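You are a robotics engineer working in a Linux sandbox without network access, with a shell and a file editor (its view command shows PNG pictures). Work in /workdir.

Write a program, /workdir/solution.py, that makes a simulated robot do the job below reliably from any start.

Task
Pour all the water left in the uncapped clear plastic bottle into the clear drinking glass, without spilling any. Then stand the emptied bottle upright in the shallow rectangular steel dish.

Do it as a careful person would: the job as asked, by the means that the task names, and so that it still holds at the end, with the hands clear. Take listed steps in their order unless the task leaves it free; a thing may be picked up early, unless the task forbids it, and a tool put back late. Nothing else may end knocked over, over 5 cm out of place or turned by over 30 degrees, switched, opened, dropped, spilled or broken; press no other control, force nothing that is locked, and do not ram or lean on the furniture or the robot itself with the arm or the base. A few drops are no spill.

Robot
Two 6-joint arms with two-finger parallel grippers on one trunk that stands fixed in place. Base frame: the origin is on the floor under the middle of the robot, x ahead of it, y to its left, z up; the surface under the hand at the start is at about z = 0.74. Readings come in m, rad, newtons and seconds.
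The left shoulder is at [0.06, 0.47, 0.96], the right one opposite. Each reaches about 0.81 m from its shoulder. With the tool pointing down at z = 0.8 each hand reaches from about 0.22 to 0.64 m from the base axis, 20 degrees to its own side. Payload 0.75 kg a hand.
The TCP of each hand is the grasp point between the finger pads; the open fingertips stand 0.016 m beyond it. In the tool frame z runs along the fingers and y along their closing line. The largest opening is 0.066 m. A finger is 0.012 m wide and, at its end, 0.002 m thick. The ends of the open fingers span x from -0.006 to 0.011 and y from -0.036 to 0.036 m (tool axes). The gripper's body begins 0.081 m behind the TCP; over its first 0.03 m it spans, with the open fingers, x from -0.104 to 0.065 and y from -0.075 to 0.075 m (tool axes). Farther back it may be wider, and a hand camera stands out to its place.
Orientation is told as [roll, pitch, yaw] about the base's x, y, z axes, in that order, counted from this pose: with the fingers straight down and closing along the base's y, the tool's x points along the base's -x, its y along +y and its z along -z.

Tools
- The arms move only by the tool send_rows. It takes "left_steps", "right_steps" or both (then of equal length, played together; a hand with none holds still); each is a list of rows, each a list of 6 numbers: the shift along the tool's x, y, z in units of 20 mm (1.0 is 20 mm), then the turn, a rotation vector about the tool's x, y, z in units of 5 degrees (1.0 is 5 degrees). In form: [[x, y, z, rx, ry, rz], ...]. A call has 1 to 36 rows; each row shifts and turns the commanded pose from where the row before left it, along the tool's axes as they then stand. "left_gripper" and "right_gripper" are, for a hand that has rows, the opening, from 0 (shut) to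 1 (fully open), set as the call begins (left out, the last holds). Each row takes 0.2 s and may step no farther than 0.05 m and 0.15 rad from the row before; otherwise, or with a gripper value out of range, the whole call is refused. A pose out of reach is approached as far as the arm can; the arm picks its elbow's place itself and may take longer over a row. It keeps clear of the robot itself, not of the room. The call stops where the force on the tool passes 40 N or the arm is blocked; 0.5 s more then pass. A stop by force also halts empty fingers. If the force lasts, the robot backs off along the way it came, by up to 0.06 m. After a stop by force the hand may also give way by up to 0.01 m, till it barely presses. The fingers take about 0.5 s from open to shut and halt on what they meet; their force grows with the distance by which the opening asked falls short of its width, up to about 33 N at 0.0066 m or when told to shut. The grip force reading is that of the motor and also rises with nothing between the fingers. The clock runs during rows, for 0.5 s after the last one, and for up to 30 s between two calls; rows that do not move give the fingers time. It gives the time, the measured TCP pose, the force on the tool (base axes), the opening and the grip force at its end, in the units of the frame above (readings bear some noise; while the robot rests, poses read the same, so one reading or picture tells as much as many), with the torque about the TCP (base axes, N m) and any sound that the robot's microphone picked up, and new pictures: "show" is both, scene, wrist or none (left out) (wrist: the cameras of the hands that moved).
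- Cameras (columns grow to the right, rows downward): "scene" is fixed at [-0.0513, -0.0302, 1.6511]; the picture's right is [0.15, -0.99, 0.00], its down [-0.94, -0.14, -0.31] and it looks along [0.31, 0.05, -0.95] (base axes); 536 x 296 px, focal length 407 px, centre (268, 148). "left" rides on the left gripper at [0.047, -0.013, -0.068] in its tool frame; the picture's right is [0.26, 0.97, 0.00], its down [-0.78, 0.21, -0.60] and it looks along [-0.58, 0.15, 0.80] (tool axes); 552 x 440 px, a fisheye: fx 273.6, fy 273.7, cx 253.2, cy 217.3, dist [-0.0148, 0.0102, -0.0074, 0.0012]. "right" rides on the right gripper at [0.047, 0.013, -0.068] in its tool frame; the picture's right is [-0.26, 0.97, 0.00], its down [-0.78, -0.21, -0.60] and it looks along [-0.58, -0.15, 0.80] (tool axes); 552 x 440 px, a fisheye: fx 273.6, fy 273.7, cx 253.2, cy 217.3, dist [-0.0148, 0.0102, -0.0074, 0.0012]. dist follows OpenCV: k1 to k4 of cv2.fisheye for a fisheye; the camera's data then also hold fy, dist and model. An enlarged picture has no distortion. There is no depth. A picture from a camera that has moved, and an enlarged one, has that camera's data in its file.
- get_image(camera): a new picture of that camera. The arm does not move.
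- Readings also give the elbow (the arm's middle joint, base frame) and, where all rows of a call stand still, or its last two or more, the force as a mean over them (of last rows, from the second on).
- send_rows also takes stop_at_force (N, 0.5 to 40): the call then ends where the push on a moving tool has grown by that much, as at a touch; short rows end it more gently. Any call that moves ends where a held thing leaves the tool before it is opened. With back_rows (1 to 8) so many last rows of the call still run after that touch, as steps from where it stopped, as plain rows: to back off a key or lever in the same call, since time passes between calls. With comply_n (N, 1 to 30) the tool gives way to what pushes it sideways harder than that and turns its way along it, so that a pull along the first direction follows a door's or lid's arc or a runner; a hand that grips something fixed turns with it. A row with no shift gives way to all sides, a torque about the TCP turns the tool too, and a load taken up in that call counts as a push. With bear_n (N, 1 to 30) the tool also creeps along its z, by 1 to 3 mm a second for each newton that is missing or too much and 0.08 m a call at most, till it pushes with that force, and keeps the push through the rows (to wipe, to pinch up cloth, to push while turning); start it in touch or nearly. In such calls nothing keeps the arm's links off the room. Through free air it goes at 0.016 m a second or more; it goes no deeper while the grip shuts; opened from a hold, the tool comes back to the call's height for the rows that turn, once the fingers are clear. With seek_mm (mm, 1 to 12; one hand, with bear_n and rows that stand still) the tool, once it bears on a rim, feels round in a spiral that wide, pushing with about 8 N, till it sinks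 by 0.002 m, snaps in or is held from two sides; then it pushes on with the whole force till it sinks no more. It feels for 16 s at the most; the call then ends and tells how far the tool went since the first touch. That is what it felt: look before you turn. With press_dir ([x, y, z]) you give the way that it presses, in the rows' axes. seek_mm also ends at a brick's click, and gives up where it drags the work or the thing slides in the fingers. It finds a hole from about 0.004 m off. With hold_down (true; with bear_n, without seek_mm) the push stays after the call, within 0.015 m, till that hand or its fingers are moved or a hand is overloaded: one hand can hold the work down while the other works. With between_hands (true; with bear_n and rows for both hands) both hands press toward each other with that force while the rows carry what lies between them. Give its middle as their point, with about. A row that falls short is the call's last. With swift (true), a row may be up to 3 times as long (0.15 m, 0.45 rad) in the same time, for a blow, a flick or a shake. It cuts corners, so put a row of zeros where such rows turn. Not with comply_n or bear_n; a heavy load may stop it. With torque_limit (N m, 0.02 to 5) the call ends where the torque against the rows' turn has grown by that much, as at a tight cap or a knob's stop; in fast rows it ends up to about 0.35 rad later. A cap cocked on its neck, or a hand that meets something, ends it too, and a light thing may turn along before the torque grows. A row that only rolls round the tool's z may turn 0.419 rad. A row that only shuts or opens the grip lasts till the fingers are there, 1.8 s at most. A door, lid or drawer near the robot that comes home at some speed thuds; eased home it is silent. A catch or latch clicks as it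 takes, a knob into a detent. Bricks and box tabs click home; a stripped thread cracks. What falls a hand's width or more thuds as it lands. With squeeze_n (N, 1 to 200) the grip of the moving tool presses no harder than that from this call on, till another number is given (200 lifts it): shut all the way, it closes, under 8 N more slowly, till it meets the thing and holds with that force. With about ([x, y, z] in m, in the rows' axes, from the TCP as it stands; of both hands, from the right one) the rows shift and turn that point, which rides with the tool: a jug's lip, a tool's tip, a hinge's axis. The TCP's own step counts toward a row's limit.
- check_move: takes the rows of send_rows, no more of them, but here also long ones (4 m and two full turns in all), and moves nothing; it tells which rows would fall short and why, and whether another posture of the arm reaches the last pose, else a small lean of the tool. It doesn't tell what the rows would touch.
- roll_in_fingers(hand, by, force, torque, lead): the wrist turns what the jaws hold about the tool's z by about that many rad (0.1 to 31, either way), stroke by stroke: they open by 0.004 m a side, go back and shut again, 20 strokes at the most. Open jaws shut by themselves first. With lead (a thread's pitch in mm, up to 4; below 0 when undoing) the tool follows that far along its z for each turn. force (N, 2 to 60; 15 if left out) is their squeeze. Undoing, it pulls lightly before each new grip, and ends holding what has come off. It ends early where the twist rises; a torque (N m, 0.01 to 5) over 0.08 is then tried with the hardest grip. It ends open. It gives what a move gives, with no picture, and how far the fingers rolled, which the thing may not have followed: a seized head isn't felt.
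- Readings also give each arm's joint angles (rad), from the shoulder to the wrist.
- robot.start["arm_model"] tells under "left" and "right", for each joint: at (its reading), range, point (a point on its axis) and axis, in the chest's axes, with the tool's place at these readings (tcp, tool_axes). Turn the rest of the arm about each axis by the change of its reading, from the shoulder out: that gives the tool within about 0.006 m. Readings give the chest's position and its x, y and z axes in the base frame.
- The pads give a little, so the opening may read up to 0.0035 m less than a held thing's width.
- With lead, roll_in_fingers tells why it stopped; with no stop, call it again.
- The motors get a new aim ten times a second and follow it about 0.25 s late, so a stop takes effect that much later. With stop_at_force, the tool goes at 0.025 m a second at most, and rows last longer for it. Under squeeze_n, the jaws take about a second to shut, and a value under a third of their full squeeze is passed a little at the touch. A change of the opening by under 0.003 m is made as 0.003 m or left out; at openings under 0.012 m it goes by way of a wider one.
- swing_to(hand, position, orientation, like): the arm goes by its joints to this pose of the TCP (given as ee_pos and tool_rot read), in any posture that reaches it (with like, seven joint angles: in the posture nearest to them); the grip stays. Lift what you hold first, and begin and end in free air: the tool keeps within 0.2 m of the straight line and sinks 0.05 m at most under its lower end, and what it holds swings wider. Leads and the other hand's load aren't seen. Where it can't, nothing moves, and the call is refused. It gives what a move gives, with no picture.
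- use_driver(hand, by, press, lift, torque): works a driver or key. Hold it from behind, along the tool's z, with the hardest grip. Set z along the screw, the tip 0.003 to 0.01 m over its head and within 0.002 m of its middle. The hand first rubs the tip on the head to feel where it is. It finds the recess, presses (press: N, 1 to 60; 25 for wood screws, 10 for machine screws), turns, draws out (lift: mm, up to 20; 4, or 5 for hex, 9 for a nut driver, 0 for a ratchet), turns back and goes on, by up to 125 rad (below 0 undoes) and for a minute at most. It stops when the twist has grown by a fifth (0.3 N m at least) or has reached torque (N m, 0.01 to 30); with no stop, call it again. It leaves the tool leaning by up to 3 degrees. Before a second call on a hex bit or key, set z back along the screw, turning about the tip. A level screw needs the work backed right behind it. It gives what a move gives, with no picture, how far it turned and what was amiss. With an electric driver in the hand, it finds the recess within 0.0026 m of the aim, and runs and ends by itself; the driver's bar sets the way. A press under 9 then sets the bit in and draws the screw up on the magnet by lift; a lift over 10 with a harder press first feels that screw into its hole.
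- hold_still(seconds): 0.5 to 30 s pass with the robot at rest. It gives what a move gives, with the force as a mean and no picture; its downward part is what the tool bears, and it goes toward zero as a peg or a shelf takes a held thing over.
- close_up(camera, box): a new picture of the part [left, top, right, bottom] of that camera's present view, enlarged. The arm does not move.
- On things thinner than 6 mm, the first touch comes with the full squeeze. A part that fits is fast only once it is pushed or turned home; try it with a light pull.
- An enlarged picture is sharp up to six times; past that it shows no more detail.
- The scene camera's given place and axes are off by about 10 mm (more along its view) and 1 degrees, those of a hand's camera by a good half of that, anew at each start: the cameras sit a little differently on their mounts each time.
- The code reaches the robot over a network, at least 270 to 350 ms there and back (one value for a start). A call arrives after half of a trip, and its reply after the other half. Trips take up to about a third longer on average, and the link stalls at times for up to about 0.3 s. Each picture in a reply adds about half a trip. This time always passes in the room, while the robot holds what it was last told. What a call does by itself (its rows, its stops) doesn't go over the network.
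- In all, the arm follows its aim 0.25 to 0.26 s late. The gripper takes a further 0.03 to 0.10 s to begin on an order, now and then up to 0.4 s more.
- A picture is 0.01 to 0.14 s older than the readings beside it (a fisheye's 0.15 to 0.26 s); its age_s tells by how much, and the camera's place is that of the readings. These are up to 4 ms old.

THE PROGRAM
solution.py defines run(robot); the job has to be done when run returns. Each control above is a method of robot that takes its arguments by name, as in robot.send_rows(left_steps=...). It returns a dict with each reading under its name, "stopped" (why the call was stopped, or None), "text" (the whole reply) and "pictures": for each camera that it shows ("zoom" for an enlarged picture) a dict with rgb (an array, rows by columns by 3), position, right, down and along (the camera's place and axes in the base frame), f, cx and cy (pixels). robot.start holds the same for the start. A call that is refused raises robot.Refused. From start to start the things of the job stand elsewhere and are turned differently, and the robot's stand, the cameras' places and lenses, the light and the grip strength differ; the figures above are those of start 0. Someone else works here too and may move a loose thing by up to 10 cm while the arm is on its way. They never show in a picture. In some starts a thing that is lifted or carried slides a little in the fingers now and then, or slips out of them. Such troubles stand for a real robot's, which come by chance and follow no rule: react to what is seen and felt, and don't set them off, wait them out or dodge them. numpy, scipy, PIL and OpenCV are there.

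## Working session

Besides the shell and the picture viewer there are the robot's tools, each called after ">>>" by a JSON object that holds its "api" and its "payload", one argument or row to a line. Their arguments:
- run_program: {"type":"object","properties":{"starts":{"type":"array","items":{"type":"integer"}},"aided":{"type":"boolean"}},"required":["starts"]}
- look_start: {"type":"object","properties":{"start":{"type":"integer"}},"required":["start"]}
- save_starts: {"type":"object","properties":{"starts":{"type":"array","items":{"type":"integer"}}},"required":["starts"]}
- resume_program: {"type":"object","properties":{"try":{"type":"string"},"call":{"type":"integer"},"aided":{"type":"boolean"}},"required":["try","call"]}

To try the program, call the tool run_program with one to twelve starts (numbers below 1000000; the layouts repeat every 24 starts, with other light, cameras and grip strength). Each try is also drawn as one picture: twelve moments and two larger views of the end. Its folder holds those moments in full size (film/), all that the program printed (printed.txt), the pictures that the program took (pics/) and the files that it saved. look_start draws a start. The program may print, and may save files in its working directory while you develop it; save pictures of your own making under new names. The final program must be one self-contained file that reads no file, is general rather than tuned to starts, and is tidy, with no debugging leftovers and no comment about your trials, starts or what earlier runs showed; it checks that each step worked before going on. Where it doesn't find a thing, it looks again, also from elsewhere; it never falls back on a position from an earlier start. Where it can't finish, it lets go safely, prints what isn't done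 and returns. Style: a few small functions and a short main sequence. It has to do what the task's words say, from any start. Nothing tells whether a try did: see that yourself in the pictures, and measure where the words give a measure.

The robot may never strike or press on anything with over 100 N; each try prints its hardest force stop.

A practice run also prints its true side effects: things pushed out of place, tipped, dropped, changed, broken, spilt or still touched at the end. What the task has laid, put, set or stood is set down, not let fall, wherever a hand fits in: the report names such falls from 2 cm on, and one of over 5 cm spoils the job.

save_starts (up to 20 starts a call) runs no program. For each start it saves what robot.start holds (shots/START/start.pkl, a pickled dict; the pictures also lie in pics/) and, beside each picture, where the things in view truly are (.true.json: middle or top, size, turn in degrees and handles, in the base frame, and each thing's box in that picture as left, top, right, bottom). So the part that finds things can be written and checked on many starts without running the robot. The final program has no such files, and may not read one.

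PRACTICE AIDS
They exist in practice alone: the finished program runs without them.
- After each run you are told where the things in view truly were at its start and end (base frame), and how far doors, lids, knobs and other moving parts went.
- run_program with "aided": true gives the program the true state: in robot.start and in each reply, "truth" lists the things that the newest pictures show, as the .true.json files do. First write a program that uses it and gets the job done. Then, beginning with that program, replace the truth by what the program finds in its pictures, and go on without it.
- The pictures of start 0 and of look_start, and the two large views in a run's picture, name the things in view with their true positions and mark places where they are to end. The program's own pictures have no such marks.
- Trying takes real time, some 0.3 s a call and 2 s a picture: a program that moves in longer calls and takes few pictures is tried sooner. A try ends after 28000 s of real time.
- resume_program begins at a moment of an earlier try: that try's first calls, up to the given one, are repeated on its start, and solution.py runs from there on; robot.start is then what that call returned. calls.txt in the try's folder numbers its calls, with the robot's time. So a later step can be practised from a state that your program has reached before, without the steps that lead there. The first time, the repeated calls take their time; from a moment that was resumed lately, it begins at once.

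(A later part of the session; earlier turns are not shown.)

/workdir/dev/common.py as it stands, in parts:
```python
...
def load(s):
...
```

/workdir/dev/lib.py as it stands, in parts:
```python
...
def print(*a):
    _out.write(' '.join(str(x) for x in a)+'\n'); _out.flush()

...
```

```bash
cd /workdir/dev/v1; cat d_steps.py
```

```text
# ---------------------------------------------------------------- looking

def standing(thing, place):
    return Pose(at_height(place, TABLE + thing.height), np.eye(3))


def watch(eye, point, skip=0):
    """Take the eye to where it sees the point from aside and above; skip asks for another view."""
    views = []
    for elevation, bearing in product((44, 38, 32, 26), (90, 70, 110, 50)):
        view = eye.aim(point, eye.inward * np.radians(bearing), np.radians(elevation),
                       0.44 + 0.004 * (44 - elevation))
        if view.p[0] > STAND_EDGE + 0.05 and eye.ease([view], LOOK_POSTURE) > 0.1:
            views.append(view)
    for view in views[skip:] + views[:skip]:
        try:
            eye.swing(eye.joints_for(view, LOOK_POSTURE))
            return True
        except eye.robot.Refused:
            continue
    return False


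def find(eye, thing, places, height, skip=0):
    """Look for a thing round the place where it was, from several sides if need be."""
    for other, shift in product(range(3), (0.0, -0.08, 0.08)):
        middle = at_height(places[thing.name], height) + [0, eye.inward * shift, 0]
        pose = watch(eye, middle, skip + other) and spot(eye, thing, standing(thing, middle), 0.13)
        if pose:
            places[thing.name] = pose.p
            return pose
    raise Failed(f"the {thing.name} was not found again")


def survey(arms):
    """Scan the table with both hands' cameras. Returns the things' places by name."""
    places = {}
    for (skip, x), eye in product(enumerate((0.36, 0.46, 0.28)), arms):
        for arm in arms:
            arm.park()
        for y in (0.3, 0.14, -0.02):
            middle = np.array([x, -eye.inward * y, 0.82])
            missing = [thing for thing in THINGS if thing.name not in places]
            for thing in missing if missing and watch(eye, middle, skip) else []:
                pose = spot(eye, thing, standing(thing, middle), 0.14)
                if pose:
                    places[thing.name] = pose.p
        if len(places) == len(THINGS):
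            eye.park()
            return places
    raise Failed(f"of the bottle, the glass and the dish, only {sorted(places)} could be found")


def measure(hand, eye, target):
    """See the held bottle against the pose of a standing thing.

    Returns that thing's place in terms of the hand's readings and the
    bottle's true axis, or None if the bottle is not seen.
    """
    bottle = spot(eye, BOTTLE, Pose(hand.p, hand.R @ turn([0, -np.pi / 2, 0])), 0.07)
    if bottle is None:
        return None
    to_level = turn_between(target.R[:, 2], UP)
    return hand.p - to_level @ (bottle.p - target.p), to_level @ bottle.R[:, 2]


# ---------------------------------------------------------------- planning

def behind(place, R, distance, dip=0.0):
    """The pose that far behind the place, with the fingers dipped (rad) from the level axes R."""
    return Pose(place - distance * R[:, 2], R @ turn([0, dip, 0]))


def pour_pose(hand, rim, R, tilt, droop=0.0):
    """The hand's pose that has the mouth over the glass with the bottle tilted so far (degrees)."""
    cos, sin, out = np.cos(np.radians(tilt)), np.sin(np.radians(tilt)), -hand.inward * R[:, 1]
    p = rim + 0.015 * out + (0.065 + 0.26 * max(cos, 0)) * UP - NECK * (cos * UP - sin * out)
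    return Pose(at_height(p, min(p[2], CARRY)), turn(np.cross(out, UP) * np.radians(tilt + droop)) @ R)


def key_poses(hand, thing, place, R):
    """Poses that the hand must reach to do its work at the thing with the level axes R."""
    high, low = at_height(place, CARRY), at_height(place, TABLE + GRIP)
    if thing is BOTTLE:
        return [behind(high, R, 0.13), behind(low, R, 0.13, DIP), behind(low, R, 0.07, DIP),
                Pose(low, R), Pose(high, R)]
    if thing is GLASS:
        return [pour_pose(hand, standing(GLASS, place).p, R, tilt) for tilt in (0, 50, 90, 120, 145)]
    return [Pose(high, R), Pose(low, R), behind(low, R, 0.06), behind(high, R, 0.06)]


def plan(hand, thing, places):
    """The level tool axes that suit the work at the thing best, and the arm's ease with them."""
    place = places[thing.name]
    x, y = (place - hand.points[0])[:2]
    options = [level(np.arctan2(y, x) + hand.inward * angle) for angle in np.radians(range(0, 91, 10))]
    eases = [hand.ease(key_poses(hand, thing, place, R), LEVEL_POSTURE) for R in options]
    best = np.argmax(eases - 0.003 * np.arange(len(options)))
    return options[best], eases[best]


def roles(arms, places):
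    """The arms as (hand, eye): the hand is the one that reaches more of the job with ease."""
    def merit(arm):
        pick, tip, put = (plan(arm, thing, places)[1] for thing in THINGS)
        return min(pick, tip, 0.1), min(pick, tip, put)
    return sorted(arms, key=merit, reverse=True)


# ---------------------------------------------------------------- handling

def holding(hand):
    return 0.012 < hand.width < 0.06


def firm(hand):
    """Whether the fingers still sit on the bottle's taper and not up on its neck."""
    return 0.028 < hand.width < 0.046


def close_in(hand, place, R):
    """Bring the open fingers round the bottle, guided by the hand's own camera."""
    bottle = standing(BOTTLE, place)
    for distance, reach in ((0.13, 0.07), (0.07, 0.02)):
        hand.move(*behind(bottle.p, R, distance, DIP))
        bottle = spot(hand, BOTTLE, bottle, reach)
        if bottle is None:
            return False
    R = turn_between(UP, bottle.R[:, 2]) @ R
    hand.move(*behind(bottle.p, R, 0.05))
    hand.move(*behind(bottle.p, R, -0.004), 0.01)
    return True


def clasp(hand):
    """Shut the fingers at the height where the taper has the right width."""
    place, R = hand.p, hand.R
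    hand.fingers(0)
    for _ in range(2):
        if not holding(hand) or 0.034 < hand.width < 0.042:
            break
        place = place + UP * np.clip((hand.width - 0.038) / 0.62, -0.016, 0.016)
        hand.fingers(1)
        hand.move(place, R, 0.005)
        hand.fingers(0)
    return firm(hand)


def touch_down(hand):
    """Lower the bottle in small steps until the hand no longer follows."""
    start = Pose(hand.p, hand.R)
    for z in np.arange(hand.p[2] - 0.006, TABLE + GRIP - 0.06, -0.006):
        before = hand.p[2]
        hand.send(list(hand.lead([Pose(at_height(start.p, z), start.R)])))
        if not holding(hand) or (hand.p[2] > z + 0.007 and hand.p[2] > before - 0.003):
            return


def let_go(hand):
    """Open, draw back and rise."""
    place, R = hand.p, hand.R
    hand.fingers(1)
    hand.move(place - 0.06 * R[:, 2], R, 0.01)
    hand.move(at_height(hand.p, CARRY), level(np.arctan2(R[1, 2], R[0, 2])))


def pick_up(hand, eye, places):
    """Take the bottle and lift it; grip anew if it slides on the way up."""
    for _ in range(10):
        bottle = find(eye, BOTTLE, places, 0.85)
        R = plan(hand, BOTTLE, places)[0]
        hand.swing(hand.joints_for(behind(at_height(bottle.p, CARRY), R, 0.13), LEVEL_POSTURE))
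        hand.fingers(1)
        if not still_there(eye, BOTTLE, bottle):
            continue
        if close_in(hand, bottle.p, R) and clasp(hand):
            hand.picked_at = Pose(hand.p, hand.R)
            for z in (hand.p[2] + 0.04, CARRY):
                if firm(hand):
                    hand.move(at_height(hand.p, z), hand.picked_at.R, 0.012)
            if firm(hand):
                return
            put_back(hand)
        else:
            let_go(hand)
    raise Failed("the bottle could not be held")


def put_back(hand):
    """Stand the bottle where it was taken from."""
    place, R = hand.picked_at
    if apart(hand.p, place) > 0.02:
        hand.move(at_height(place, CARRY), R)
    if hand.p[2] > place[2] + 0.05:
        hand.move(place + 0.045 * UP, R, 0.015)
    touch_down(hand)
    let_go(hand)


def bring_over(hand, eye, thing, places, attempt):
    """Carry the bottle to above the thing. Returns its pose, or None if it has been moved."""
    place = places[thing.name]
    eye.park()
    hand.move(at_height(place, CARRY), plan(hand, thing, places)[0])
    pose = find(eye, thing, places, 0.9 if thing is GLASS else 0.85, attempt % 2)
    return pose if apart(pose.p, place) < 0.06 else None


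# ---------------------------------------------------------------- the job

def tip_out(hand, eye, glass, R):
    """Tilt the bottle stage by stage with its mouth kept over the glass, then right it again."""
    rim, out = standing(GLASS, hand.p).p, -hand.inward * R[:, 1]
    tilt, droop, stages = 0, 0.0, [68, 84, 96, 108, 120, 132]

    def tip(goal, rate):
        hand.move(*pour_pose(hand, rim, R, tilt, droop), 0.01)
        angles = np.linspace(tilt, goal, int(abs(goal - tilt) / rate) + 2)
        hand.follow([pour_pose(hand, rim, R, angle, droop) for angle in angles])
        return goal

    for _ in range(12):
        tilt = tip(stages[0], 4 if tilt < 68 else 0.8 if 80 < tilt < 110 else 1.5)
        if not (holding(hand) and still_there(eye, GLASS, glass)):
            break
        seen = measure(hand, eye, glass)
        if seen:
            miss, (rim, axis) = np.linalg.norm(seen[0] - rim), seen
            short = tilt - np.degrees(np.arctan2(-axis @ out, axis[2]))
            droop = np.clip(droop + short, -10, 15)
            if miss > 0.01 and tilt == 68 or short > 5 and tilt == 132:
                continue
        elif tilt == 68:
            break
        stages.pop(0)
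        if not stages:
            hand.robot.hold_still(seconds=2)
            break
    tip(0, 4)
    return not stages


def pour(hand, eye, places):
    for attempt in range(8):
        if not holding(hand):
            pick_up(hand, eye, places)
        glass = bring_over(hand, eye, GLASS, places, attempt)
        if holding(hand) and not firm(hand) and attempt < 3:
            eye.park()
            put_back(hand)
        elif glass and holding(hand) and tip_out(hand, eye, glass, level(np.arctan2(hand.R[1, 2], hand.R[0, 2]))):
            return
    raise Failed("the bottle could not be kept over the glass")


def rests_in(dish, bottle):
    """Whether the bottle stands upright on the floor of the dish."""
    foot = dish.R.T @ (bottle.p - GRIP * bottle.R[:, 2] - dish.p)
    return (abs(foot) < [0.03, 0.016, 0.01]).all() and bottle.R[:, 2] @ dish.R[:, 2] > np.cos(np.radians(7))


def lower_into(hand, eye, dish):
    """Steer the bottle upright over the middle of the dish and set it on the floor."""
    floor, R = standing(DISH, hand.p).p, hand.R
    for gap in (0.07, 0.035, 0.035, 0.035, 0.035):
        hand.move(floor + (GRIP + gap) * UP, R, 0.012)
        seen = holding(hand) and still_there(eye, DISH, dish) and measure(hand, eye, dish)
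        if not seen:
            return False
        floor, axis = seen
        R = turn_between(axis, UP) @ hand.R
        if gap < 0.05 and apart(hand.p - GRIP * axis, floor) < 0.004 and axis[2] > np.cos(np.radians(3)):
            break
    hand.move(floor + (GRIP + 0.01) * UP, R, 0.006)
    touch_down(hand)
    bottle = spot(eye, BOTTLE, standing(BOTTLE, dish.p), 0.03)
    return bool(bottle) and rests_in(dish, bottle)


def stand_in_dish(hand, eye, places):
    for attempt in range(6):
        if plan(hand, DISH, places)[1] < min(0.12, plan(eye, DISH, places)[1]):
            if holding(hand):
                eye.park()
                put_back(hand)
            hand, eye = eye, hand
        if not holding(hand):
            pick_up(hand, eye, places)
        dish = bring_over(hand, eye, DISH, places, attempt)
        if dish and holding(hand) and lower_into(hand, eye, dish):
            let_go(hand)
            places["bottle"] = dish.p
            bottle = spot(eye, BOTTLE, standing(BOTTLE, dish.p), 0.05)
            if bottle and rests_in(dish, bottle) and still_there(eye, DISH, dish):
                return
        hand.move(at_height(hand.p, CARRY), hand.R)
    raise Failed("the bottle could not be stood in the dish")


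def give_up(arms):
    """Stand the bottle back on the table if a hand still holds it."""
    for hand, eye in (arms, arms[::-1]):
        if holding(hand):
            with suppress(Failed, hand.robot.Refused):
                eye.park()
            with suppress(Failed, hand.robot.Refused):
                put_back(hand)


def run(robot):
    arms = [Arm(robot, "left"), Arm(robot, "right")]
    not_done = ["pouring the water into the glass", "standing the bottle in the dish"]
    try:
        places = survey(arms)
        hand, eye = roles(arms, places)
        pour(hand, eye, places)
        not_done.pop(0)
        stand_in_dish(hand, eye, places)
    except (Failed, robot.Refused) as trouble:
        give_up(arms)
        print(f"Not done: {' and '.join(not_done)}, because {trouble}.")
```

```bash
cd /workdir; cat dev/v1/z_harness.py; cat runs/012_start15/printed.txt | tail -20; grep -n "" runs/012_start15/out.txt | sed -n 1,200p | cut -c1-260 | grep -n -i "tip_out" | head -70
```

```text
# ================================================================ development harness
import pickle, inspect, traceback, builtins, time
np.set_printoptions(precision=3, suppress=True, linewidth=200)
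LOG, CALLS, TRUE = [], [], {}
NAMES = {'bottle': 'water bottle', 'glass': 'tumbler', 'dish': 'steel parts dish', "bottle's neck": 'water bottle'}
_out = open('out.txt', 'w')
def note(*a): _out.write(' '.join(str(x) for x in a) + '\n'); _out.flush()
def where():
    names = [f.function for f in inspect.stack(0)[1:][::-1]]
    names = names[len(names) - names[::-1].index('run'):]
    return '/'.join(n for n in names if n not in ('call', 'send', 'follow', 'spot', 'move', 'still_there', '<lambda>', 'entry'))
class Spy:
    def __init__(s, robot): s.r = robot; s.start = robot.start; s.Refused = robot.Refused; s.pics = []; s.keep(robot.start)
    def keep(s, r):
        for t in r.get('truth') or []:
            if 'centre' in t: TRUE[t['name']] = t
    def __getattr__(s, name):
        def call(**kw):
            r = getattr(s.r, name)(**kw); s.keep(r)
            if name in ('get_image', 'close_up'):
                s.pics.append(list(r['pictures'].values())[0])
            else:
                side = kw.get('hand') or ('left' if 'left_steps' in kw else 'right'); b = TRUE.get('water bottle', {})
                extra = [l for l in r['text'].split('\n') if not l.startswith(('left_', 'right_', 'time', 'chest', 'left joints', 'right joints', 'truth'))]
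                note(f"{r['time_s']:6.1f} {side[0]} {where():38s}", np.array(r[side + '_ee_pos']), 'w', r[side + '_width'], r['stopped'] or '', b.get('centre', ''), b.get('tilt', ''), b.get('foot_top_z', [''])[0], extra or '')
            return r
        return call
_spot, _run, _follow = spot, run, Arm.follow
def follow(self, poses):
    ok = _follow(self, poses); e = (self.p - poses[-1].p) * 1000
    CALLS.append(dict(side=self.side, err=e, lag=self.lag.copy(), q=self.q, where=where()))
    if abs(e).max() > 4: note('         err', e.round(), 'lag', self.lag[:, 1])
    return ok
Arm.follow = follow
def true_pose(thing, guess):
    t = TRUE.get(NAMES[thing.name])
    if not t: return None
    c = np.array(t['centre'])
    if thing is DISH: return Pose(at_height(c, TABLE + 0.002), turn(UP * np.radians(t['yaw'])))
    if thing is GLASS: return Pose(at_height(c, 0.832), np.eye(3))
    axis = guess.R[:, 2]
    if t['tilt'] > 30:
        flat = unit(axis * [1, 1, 0]); a = np.radians(t['tilt']); axis = flat * np.sin(a) + UP * np.cos(a)
    return Pose(c + 0.074 * axis, turn_between(UP, axis))
_fit, FITS = fit, []
def fit(*a):
    r = _fit(*a); FITS.append((tuple(r[0]), r[1])); return r
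def entry(eye, thing, guess, reach, got, **more):
    true = true_pose(thing, Pose(*got) if got else guess)
    LOG.append(dict(where=where(), side=eye.side, thing=thing.name, guess=tuple(guess), reach=reach, got=got and tuple(got), true=true and tuple(true), fits=list(FITS),
                    pics=eye.robot.pics, truth={k: TRUE.get(k) for k in set(NAMES.values())}, arms={a.side: (a.p, a.R, a.width) for a in ARMS}, **more))
    return true
def spot(eye, thing, guess, reach, *a):
    eye.robot.pics = []; t0 = time.process_time(); FITS.clear()
    got = _spot(eye, thing, guess, reach, *a); true = entry(eye, thing, guess, reach, got)
    note(f'   spot {len(LOG) - 1} {where()} {eye.side} {thing.name}', got and got.p, got and got.R[:, 2], 'off', got and true and got.p - true.p, np.array([f[1] for f in FITS]).round(2), f'{time.process_time() - t0:.1f}s')
    return got
_still = still_there
def still_there(eye, thing, pose):
    eye.robot.pics = []; FITS.clear(); got = _still(eye, thing, pose); entry(eye, thing, pose, 0, pose, still=got)
    pic = eye.robot.pics[-1]; share = match(pic, soften(pic, edge_maps(pic), pose.p, 0.001), thing.outline, pose.p[None], pose.R[None])[0]
    note(f'   still {len(LOG) - 1} {where()} {thing.name} {share:.2f}', '' if got else 'NOT THERE')
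    return got
ARMS = []
_init = Arm.__init__
def init(self, *a): _init(self, *a); ARMS.append(self)
Arm.__init__ = init
def run(robot):
    try: _run(Spy(robot))
    except Exception: note(traceback.format_exc()); builtins.print(traceback.format_exc()[-150:])
    finally: pickle.dump(LOG, open('log.pkl', 'wb')); pickle.dump(CALLS, open('calls.pkl', 'wb'))
38:38:  94.8 l pour/tip_out/tip                       [0.312 0.209 1.089] w 0.036  [0.339, 0.22, 1.037] 7 0.926 
39:39:  99.6 l pour/tip_out/tip                       [0.346 0.209 0.985] w 0.0312  [0.446, 0.24, 0.953] 56 0.857 
41:41:   still 13 pour/tip_out glass 0.71 
42:42:   spot 14 pour/tip_out/measure right bottle [0.373 0.239 1.   ] [-0.832 -0.187  0.522] off [-0.014  0.012  0.006] [0.62 0.62 0.61 0.27 0.66] 1.9s
43:43: 105.3 l pour/tip_out/tip                       [0.341 0.152 0.968] w 0.0312  [0.449, 0.184, 0.948] 67 0.865 
44:44: 106.7 l pour/tip_out/tip                       [0.341 0.15  0.969] w 0.0312  [0.449, 0.182, 0.947] 65 0.862 
45:45:   still 15 pour/tip_out glass 0.68 
46:46:   spot 16 pour/tip_out/measure right bottle [0.375 0.176 0.985] [-0.899 -0.226  0.375] off [-0.008  0.011  0.007] [0.6  0.61 0.52 0.59 0.69] 2.0s
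47:47: 111.5 l pour/tip_out/tip                       [0.33  0.153 0.965] w 0.0312  [0.439, 0.185, 0.945] 67 0.863 
48:48: 114.9 l pour/tip_out/tip                       [0.334 0.155 0.907] w 0.0312  [0.448, 0.189, 0.905] 85 0.851 
49:49:   still 17 pour/tip_out glass 0.68 
50:50:   spot 18 pour/tip_out/measure right bottle [0.375 0.19  0.911] [-0.973 -0.231  0.018] off [-0.002  0.019 -0.002] [0.63 0.62 0.63 0.57 0.68] 1.9s
51:51: 119.6 l pour/tip_out/tip                       [0.328 0.147 0.918] w 0.0312  [0.442, 0.18, 0.911] 80 0.849 
52:52: 124.1 l pour/tip_out/tip                       [0.33  0.146 0.899] w 0.0312  [0.445, 0.179, 0.908] 93 0.859 
53:53:   still 19 pour/tip_out glass 0.67 
54:54:   spot 20 pour/tip_out/measure right bottle [0.374 0.184 0.899] [-0.966 -0.205 -0.16 ] off [ 0.001  0.02  -0.006] [0.69 0.67 0.67 0.69 0.75] 1.9s
55:55: 128.7 l pour/tip_out/tip                       [0.326 0.144 0.905] w 0.031  [0.441, 0.177, 0.911] 91 0.865 
56:56: 133.2 l pour/tip_out/tip                       [0.324 0.141 0.911] w 0.031  [0.436, 0.173, 0.932] 102 0.867 
57:57:   still 21 pour/tip_out glass 0.57 
58:58:   spot 22 pour/tip_out/measure right bottle [0.363 0.169 0.92 ] [-0.933 -0.234 -0.274] off [-0.003  0.014  0.003] [0.71 0.69 0.69 0.69 0.75] 2.1s
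59:59: 138.1 l pour/tip_out/tip                       [0.329 0.152 0.899] w 0.0307  [0.44, 0.185, 0.923] 105 0.853 
60:60: 142.5 l pour/tip_out/tip                       [0.326 0.154 0.908] w 0.0307  [0.431, 0.185, 0.948] 117 0.86 
61:61:   still 23 pour/tip_out glass 0.55 
62:62:   spot 24 pour/tip_out/measure right bottle [0.36  0.177 0.922] [-0.84  -0.244 -0.485] off [-0.007  0.01   0.008] [0.68 0.67 0.68 0.67 0.75] 2.3s
63:63: 147.3 l pour/tip_out/tip                       [0.328 0.157 0.902] w 0.0305  [0.432, 0.188, 0.943] 119 0.854 
64:64: 150.3 l pour/tip_out/tip                       [0.328 0.158 0.907] w 0.0305  [0.422, 0.188, 0.962] 131 0.859 
65:65:   still 25 pour/tip_out glass 0.55 
66:66:   spot 26 pour/tip_out/measure right bottle [0.36  0.182 0.92 ] [-0.722 -0.238 -0.65 ] off [-0.009  0.011  0.007] [0.6  0.6  0.6  0.58 0.65] 2.2s
67:67: 156.7 r pour/tip_out                           [ 0.3   -0.026  1.175] w 0.066  [0.421, 0.188, 0.962] 131 0.859 
68:68: 157.9 l pour/tip_out/tip                       [0.33  0.155 0.91 ] w 0.0305  [0.423, 0.185, 0.967] 133 0.862 
69:69: 165.9 l pour/tip_out/tip                       [0.3   0.158 1.089] w 0.0302  [0.334, 0.17, 1.028] 6 0.918 
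```

View /workdir/runs/012_start15/film.png

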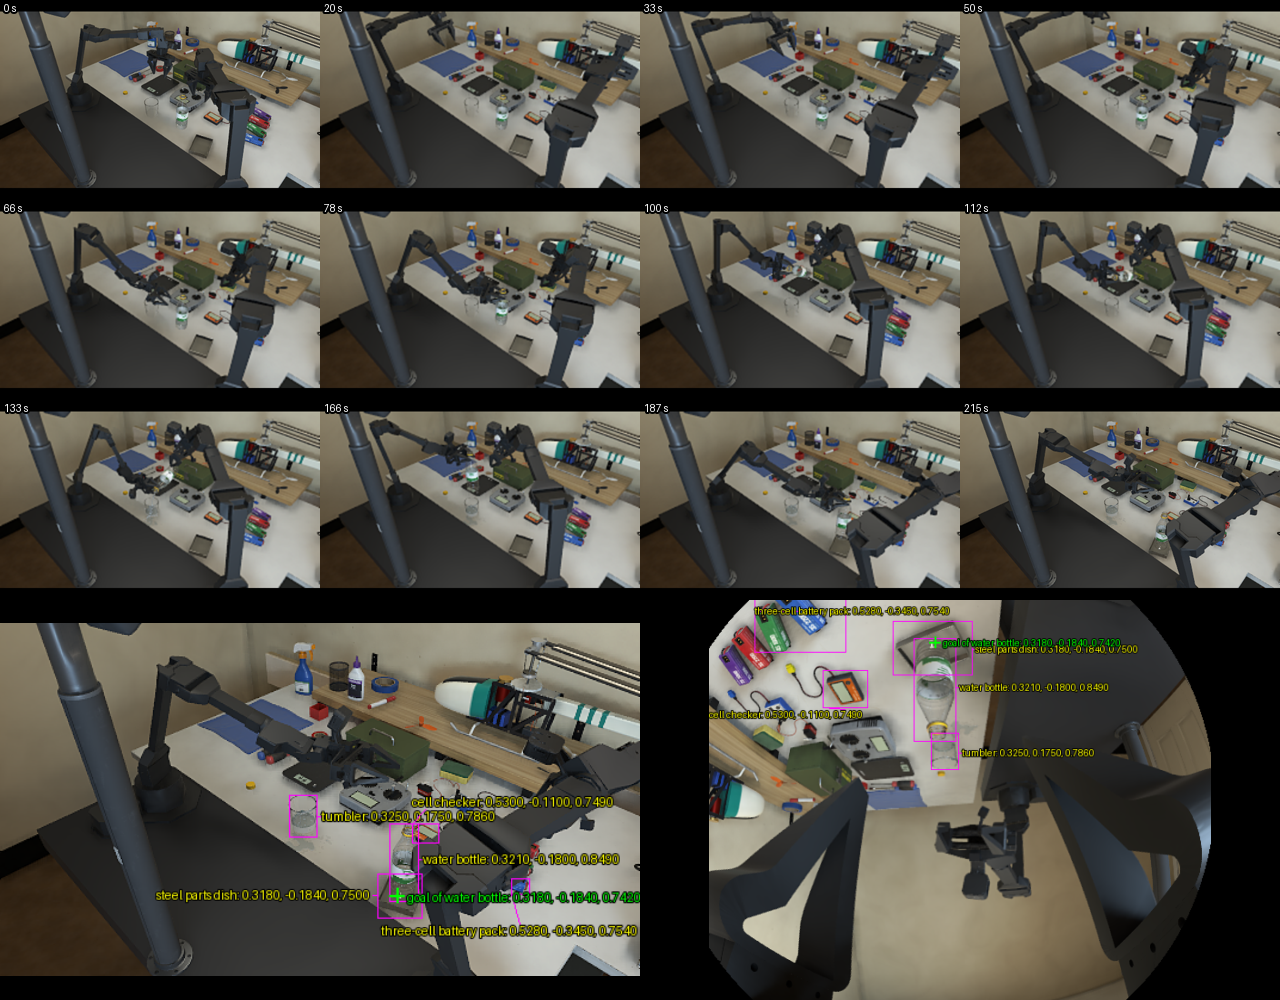

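```bash
cd /workdir; sed -n 1,40p runs/012_start15/out.txt | cut -c1-220; cat runs/012_start15/printed.txt; ls runs/012_start15; cat dev/v1/ev.py dev/v1/show.py dev/v1/rep.py
```

```text
   2.2 l survey/park/swing                      [0.544 0.42  1.189] w 0.066  [0.367, -0.015, 0.846] 0 0.74 
   4.4 r survey/park/swing                      [ 0.544 -0.42   1.188] w 0.066  [0.367, -0.015, 0.846] 0 0.74 
   7.2 l survey/watch/swing                     [0.358 0.538 1.096] w 0.066  [0.367, -0.015, 0.846] 0 0.74 
   spot 0 survey left bottle None None off None [0.34 0.31 0.32 0.33 0.36 0.36] 3.3s
   spot 1 survey left glass [0.3   0.208 0.783] [ 0.028 -0.106  0.994] off [-0.025  0.033 -0.049] [0.76 0.41 0.32 0.34 0.71] 1.3s
   spot 2 survey left dish None None off None [0.45 0.44 0.39 0.36 0.41 0.35] 3.0s
  19.9 l survey/watch/swing                     [0.359 0.378 1.103] w 0.066  [0.367, -0.015, 0.846] 0 0.74 
   spot 3 survey left bottle None None off None [0.39 0.38 0.37 0.39 0.37 0.37] 3.0s
   spot 4 survey left dish None None off None [0.39 0.41 0.36 0.35 0.25 0.32] 2.7s
  29.8 l survey/watch/swing                     [0.357 0.218 1.1  ] w 0.066  [0.367, -0.015, 0.846] 0 0.74 
   spot 5 survey left bottle [0.377 0.011 0.885] [-0.087 -0.095  0.992] off [ 0.017  0.033 -0.034] [0.49 0.44 0.47 0.47 0.59] 2.5s
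   spot 6 survey left dish None None off None [0.47 0.37 0.39 0.39 0.34 0.35] 2.6s
  39.2 l survey/park/swing                      [0.537 0.422 1.199] w 0.066  [0.367, -0.015, 0.846] 0 0.74 
  42.0 r survey/watch/swing                     [ 0.359 -0.537  1.095] w 0.066  [0.367, -0.015, 0.846] 0 0.74 
   spot 7 survey right dish [ 0.313 -0.181  0.751] [-0.071 -0.007  0.997] off [-0.005  0.003  0.009] [0.7  0.44 0.3  0.47 0.62] 2.1s
  47.6 r survey/park/swing                      [ 0.537 -0.424  1.204] w 0.066  [0.367, -0.015, 0.846] 0 0.74 
  50.2 r pour/pick_up/find/watch/swing          [ 0.378 -0.226  1.13 ] w 0.066  [0.367, -0.015, 0.846] 0 0.74 
   spot 8 pour/pick_up/find right bottle [ 0.359 -0.016  0.928] [-0.046 -0.024  0.999] off [-0.005  0.     0.008] [0.57 0.56 0.57 0.31 0.64] 2.1s
  55.6 l pour/pick_up/swing                     [0.311 0.104 1.092] w 0.066  [0.367, -0.015, 0.846] 0 0.74 
  57.2 l pour/pick_up/fingers                   [0.31  0.104 1.091] w 0.066  [0.367, -0.015, 0.846] 0 0.74 
   still 9 pour/pick_up bottle 0.53 
  60.5 l pour/pick_up/close_in                  [0.309 0.106 0.92 ] w 0.066  [0.367, -0.015, 0.846] 0 0.74 
   spot 10 pour/pick_up/close_in left bottle [ 0.319 -0.028  0.912] [-0.087 -0.028  0.996] off [-0.042 -0.011 -0.008] [0.6  0.59 0.6  0.59 0.57] 2.4s
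  65.7 l pour/pick_up/close_in                  [0.294 0.034 0.91 ] w 0.066  [0.367, -0.015, 0.846] 0 0.74 
   spot 11 pour/pick_up/close_in left bottle [ 0.329 -0.032  0.919] [-0.102 -0.033  0.994] off [-0.031 -0.014 -0.001] [0.59 0.58 0.58 0.56 0.58] 1.9s
  70.7 l pour/pick_up/close_in                  [0.311 0.013 0.92 ] w 0.066  [0.367, -0.015, 0.846] 0 0.74 
  72.9 l pour/pick_up/close_in                  [ 0.332 -0.032  0.914] w 0.066  [0.367, -0.015, 0.846] 0 0.74 
  74.1 l pour/pick_up/close_in                  [ 0.33  -0.036  0.915] w 0.066  [0.367, -0.015, 0.846] 0 0.74 
  76.1 l pour/pick_up/clasp/fingers             [ 0.33  -0.037  0.916] w 0.036  [0.368, -0.015, 0.847] 1 0.74 
  78.0 l pour/pick_up                           [ 0.328 -0.036  0.948] w 0.036  [0.364, -0.014, 0.88] 2 0.773 
  79.2 l pour/pick_up                           [ 0.329 -0.036  0.956] w 0.036  [0.366, -0.015, 0.889] 1 0.781 
  82.6 l pour/pick_up                           [ 0.331 -0.036  1.088] w 0.036  [0.362, -0.017, 1.023] 3 0.914 
  84.7 r pour/bring_over/park/swing             [ 0.538 -0.422  1.205] w 0.066  [0.362, -0.017, 1.024] 3 0.916 
  88.4 l pour/bring_over                        [0.292 0.209 1.096] w 0.036  [0.321, 0.22, 1.045] 6 0.934 
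  89.6 l pour/bring_over                        [0.296 0.209 1.092] w 0.036  [0.325, 0.22, 1.04] 6 0.93 
  91.6 r pour/bring_over/find/watch/swing       [ 0.3   -0.029  1.178] w 0.066  [0.325, 0.221, 1.04] 6 0.93 
   spot 12 pour/bring_over/find right glass [0.322 0.18  0.834] [-0.014 -0.007  1.   ] off [-0.003  0.005  0.002] [0.85 0.39 0.27 0.27 0.7 ] 0.9s
  94.8 l pour/tip_out/tip                       [0.312 0.209 1.089] w 0.036  [0.339, 0.22, 1.037] 7 0.926 
  99.6 l pour/tip_out/tip                       [0.346 0.209 0.985] w 0.0312  [0.446, 0.24, 0.953] 56 0.857 
         err [ 4. -1.  3.] lag [-0.018  0.   ]
calls.pkl
calls.txt
film
film.png
log.pkl
out.txt
pics
printed.txt
solution.py
from vis import *
import glob, multiprocessing as mp
def collect(pattern):
    D=[]
    for r in sorted(glob.glob('/workdir/runs/'+pattern)):
        tgt=None
        for i,l in enumerate(pickle.load(open(r+'/log.pkl','rb'))):
            if not (l['got'] and l['reach']): continue
            if l['thing']!='bottle': tgt=l if 'bring_over' in l['where'] else None
            elif tgt and ('measure' in l['where'] or l['where'].endswith(('lower_into','stand_in_dish'))): D.append((r.split('/')[-1],i,l,tgt))
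    return D
def one(args):
    (r,i,l,t),models=args
    p=t['pics'][-1]; G,_=fit(p,edge_maps(p),models[t['thing']],Pose(*t['got']),0.002,0.04)
    p=l['pics'][-1]; B,s=fit(p,edge_maps(p),models['bottle'],Pose(*l['got']),0.002,0.04)
    lv=turn_between(G.R[:,2],UP); ax=lv@B.R[:,2]; tb=l['truth']['water bottle']; a=np.radians(tb['tilt'])
    tax=unit(ax*[1,1,0])*np.sin(a)+UP*np.cos(a)
    h=0.033 if t['thing']=='glass' else -0.18
    est=lv@(B.p+h*B.R[:,2]-G.p); true=np.array(tb['centre'])+(0.074+h)*tax-t['true'][0]
    sight=unit(B.p-p['position']); fl=unit(sight*[1,1,0]); e=est-true
    return t['thing']=='glass',s,e@fl*1000,e@np.cross(UP,fl)*1000,e[2]*1000,np.degrees(np.arccos(ax[2])-a)
def evaluate(D,tag,verbose=False,**models):
    models={**dict(bottle=BOTTLE,glass=GLASS,dish=DISH),**models}
    with mp.Pool(2) as pool: R=np.array(pool.map(one,[(d,models) for d in D]))
    for g,n in ((1,'glass'),(0,'dish ')):
        r=R[R[:,0]==g]; print(tag,n,len(r),f'score {r[:,1].mean():.2f} min {r[:,1].min():.2f} mean',r[:,2:].mean(0).round(1),'sd',r[:,2:].std(0).round(1),'max',np.abs(r[:,2:]).max(0).round(1))
    if verbose:
        for d,r in zip(D,R): print(d[0],d[1],d[2]['truth']['water bottle']['tilt'],r.round(2))
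    return R
def bottle(ring=.25,top=.25,gtop=.1,gbot=.12,groove=.0,label=.15,low=.0,cone=.0,r=.0148,**kw):
    parts=[circle(YELLOW,r,0.2-GRIP,ring),circle(GREY,0.032,0.1113-GRIP,top),circle(GREEN,0.032,0.1115-GRIP,gtop,1.4),circle(GREEN,0.032,0.063-GRIP,gbot,1.4),
       circle(GREY,0.0305,0.1355-GRIP,groove,1.4),flanks((0.0318,0.064-GRIP),(0.0318,0.112-GRIP),label),flanks((0.031,0.01-GRIP),(0.031,0.06-GRIP),low),flanks((0.029,0.142-GRIP),(0.0205,0.168-GRIP),cone)]
    o=np.vstack(parts); return BOTTLE._replace(outline=o[o[:,7]>0],**kw)
if __name__=='__main__':
    D=collect('011*')
    evaluate(D,'old')
    evaluate(D,'new',bottle=bottle())
    evaluate(D,'new+',bottle=bottle(groove=.05,low=.08,cone=.05))
    evaluate(D,'new+b',bottle=bottle(groove=.05,low=.08,cone=.05,blur=0.0007))
from vis import *
TH={t.name:t for t in (BOTTLE,GLASS,DISH)}
def tile(run,i,k,size=400,crop=True):
    L=pickle.load(open(f'/workdir/runs/{run}/log.pkl','rb'))[i]; pic=L['pics'][min(k,len(L['pics'])-1)]
    items=[(TH[L['thing']],Pose(*L['got']))] if L['got'] else []
    if k==0 or not items:
        im=np.zeros((552,552,3),np.uint8); h,w=pic['rgb'].shape[:2]; im[:h,:w]=pic['rgb']
        for t,P in items:
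            for z in project(pic,P.p+t.outline[::2,:3]@P.R.T): cv2.circle(im,(int(z.real),int(z.imag)),1,(255,0,255),-1)
        im=cv2.resize(im,(size,size),interpolation=cv2.INTER_AREA); cv2.putText(im,f"{run} {i} {L['thing']}",(3,size-5),0,0.45,(255,255,0),1); return im
    return draw(pic,items,size,0.1,f"{run} {i} {L['thing']}")
if __name__=='__main__':
    items=eval(sys.argv[1]); n=int(sys.argv[2]) if len(sys.argv)>2 else 4
    sheet([tile(r,i,k,1600//n) for r,i,k in items],n)
import sys,glob,pickle,re,numpy as np
for r in sorted(glob.glob('/workdir/runs/'+sys.argv[1]+'*'),key=lambda r:int(r.split('start')[-1])):
    txt=open(r+'/out.txt').read().split('\n'); L=pickle.load(open(r+'/log.pkl','rb'))
    ev=[]; lastw={}; lastpos={}
    for l in txt:
        m=re.match(r'\s*([\d.]+) ([lr]) (\S+)\s+\[(.*?)\] w (\S+) (.*)',l)
        if m:
            t,side,wh,p,w,rest=m.groups(); w=float(w); wh=wh.replace('stand_in_dish','sid')
            if 'stopped' in rest: ev.append(f'{t} STOP {wh} {rest[:70]}')
            if wh.endswith('clasp/fingers') and w<0.06: ev.append(f'{t} {side} clasp {w*1000:.0f}')
            elif 0.01<lastw.get(side,0)<0.06 and w<lastw[side]-0.0015: ev.append(f'{t} slide {lastw[side]*1000:.0f}>{w*1000:.0f} {wh.split("/",1)[-1]}')
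            lastw[side]=w
        elif 'NOT THERE' in l or ('None None' in l and 'survey' not in l): ev.append('!!'+l.strip()[:70])
        elif 'Error' in l or 'Traceback' in l: ev.append(l)
    for i,l in enumerate(L):
        for k in ('tumbler','steel parts dish'):
            t=l['truth'].get(k)
            if t:
                if k in lastpos and np.linalg.norm(np.subtract(t['centre'],lastpos[k]))>0.003: ev.append(f'MOVED {k} {lastpos[k]}>{t["centre"]} at {i} {l["where"]}')
                lastpos[k]=t['centre']
        if l['got'] and l['true'] and l['reach'] and np.linalg.norm(l['got'][0]-l['true'][0])>0.07: ev.append(f'FALSE {i} {l["thing"]} {l["where"]} {l["fits"][-1][1]:.2f}')
    b=L[-1]['truth']['water bottle']; d=L[-1]['truth']['steel parts dish']
    mins={k:min([l['fits'][-1][1] for l in L if l['thing']==k and l['got'] and l['reach']] or [0]) for k in ('bottle','glass','dish')}
    n68=sum('tip_out/measure' in l['where'] for l in L); nlow=sum('lower_into/measure' in l['where'] for l in L); ns=sum('survey' in l['where'] for l in L)
    print(r.split('/')[-1],'end',(np.subtract(b['centre'],d['centre'])*1000).round(),b['tilt'],'min',[round(float(v),2) for v in mins.values()],'n',ns,n68,nlow,open(r+'/printed.txt').read().strip()[-150:])
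    print('     ','; '.join(ev))
```

```bash
cd /workdir/dev/v1; cat > mouth.py <<'E'
import sys,glob,pickle,numpy as np
np.set_printoptions(suppress=True,linewidth=200)
for r in sorted(glob.glob('/workdir/runs/'+sys.argv[1]+'*'),key=lambda r:(r.split('_')[0],int(r.split('start')[-1]))):
    L=pickle.load(open(r+'/log.pkl','rb')); row=[]
    for l in L:
        if 'tip_out' in l['where'] and l['thing']=='bottle' and l['got']:
            b=l['truth']['water bottle']; g=np.array(l['truth']['tumbler']['centre']); g[2]=.832
            if b['tilt']<88: continue
            ax=l['got'][1][:,2]; fl=ax*[1,1,0]; fl/=np.linalg.norm(fl); a=np.radians(b['tilt'])
            m=np.array(b['centre'])+0.107*(fl*np.sin(a)+np.array([0,0,np.cos(a)]))-g
            side=np.cross(fl,[0,0,1])
            row.append(f"{b['tilt']:3d}:({m@fl*1000:3.0f},{m@side*1000:3.0f},{m[2]*1000:3.0f})")
    print(r.split('/')[-1].ljust(13),' '.join(row))
E
python mouth.py 011; python mouth.py 012; python -c "
import pickle
L=pickle.load(open('/workdir/runs/012_start15/log.pkl','rb'));print(L[20]['truth'])"; python show.py "[('012_start15',12,1),('012_start15',20,1),('012_start15',22,1),('012_start15',24,1),('012_start15',19,0),('012_start15',21,0),('012_start15',23,0),('012_start15',25,0)]" 4
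```

```text
011_start0     92:(-12,  1, 72) 107:( -5, -2, 76) 114:( -1, 16, 85) 131:( -9, 10, 63) 137:(-15,  4, 66)
011_start3     97:(-13,  3, 64) 109:(-12,  3, 65) 120:(-10,  4, 66) 132:(-13,  6, 64)
011_start4     96:(-13,  4, 70) 106:( -6,  8, 67) 120:(-11,  5, 64) 133:(-14,  3, 62)
011_start5     96:( -6, -4, 73) 107:( -8, -2, 66) 122:(-14, -1, 61) 133:(-12, -3, 64)
011_start6     99:(-20,-10, 59) 107:(-18, -6, 65) 119:(-18,-10, 61) 131:(-19, -6, 65)
011_start7     96:( -3, -1, 72) 108:(-11,  1, 65) 121:(-18,  4, 59) 132:(-13,  2, 60)
012_start8     95:(-15, -4, 66) 107:( -9, -7, 71) 118:(-12, -6, 69) 131:(-14, -1, 66)
012_start9     97:(-15, -7, 59) 108:(-16, -2, 62) 120:(-12, -6, 62) 131:(-12, -7, 67)
012_start10    98:(-18, -1, 58) 111:(-15, -2, 61) 120:(-16, -0, 62) 132:(-16, -4, 62)
012_start11    97:(-16,  8, 63) 110:(-12, 13, 58) 121:(-11, 10, 64) 132:( -8,  6, 67)
012_start14    94:(-16,  0, 57) 107:(-13, -0, 51) 123:(-18, -1, 56) 132:(-15,  0, 55)
012_start15    93:(-11,-21, 71) 102:( -3,-29, 78) 117:( -8,-20, 67) 131:(-15,-18, 60)
012_start16    97:(-12, -7, 67) 108:(-16, -7, 66) 120:(-12,-12, 64) 131:( -9,-16, 68)
012_start17    97:(-12, 10, 63) 109:(-11,  9, 66) 120:( -8,  2, 72) 132:(-11,  7, 65)
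012_start18    96:(-14,  2, 64) 104:( -7,-11, 71) 119:(-12, -4, 64) 132:(-17, -4, 61)
012_start20    97:(-13,  1, 53) 107:(-10, -0, 54) 120:(-14, -3, 52) 131:(-12, -8, 56)
{'steel parts dish': {'name': 'steel parts dish', 'centre': [0.318, -0.184, 0.75], 'size': [0.12, 0.09, 0.02], 'yaw': -160.0, 'tilt': 0, 'foot_top_z': [0.74, 0.76]}, 'water bottle': {'name': 'water bottle', 'centre': [0.445, 0.179, 0.909], 'size': [0.064, 0.064, 0.213], 'yaw': -81.0, 'tilt': 93, 'foot_top_z': [0.86, 0.958]}, 'tumbler': {'name': 'tumbler', 'centre': [0.325, 0.175, 0.786], 'size': [0.08, 0.078, 0.092], 'yaw': 9.0, 'tilt': 0, 'foot_top_z': [0.74, 0.832]}}
```

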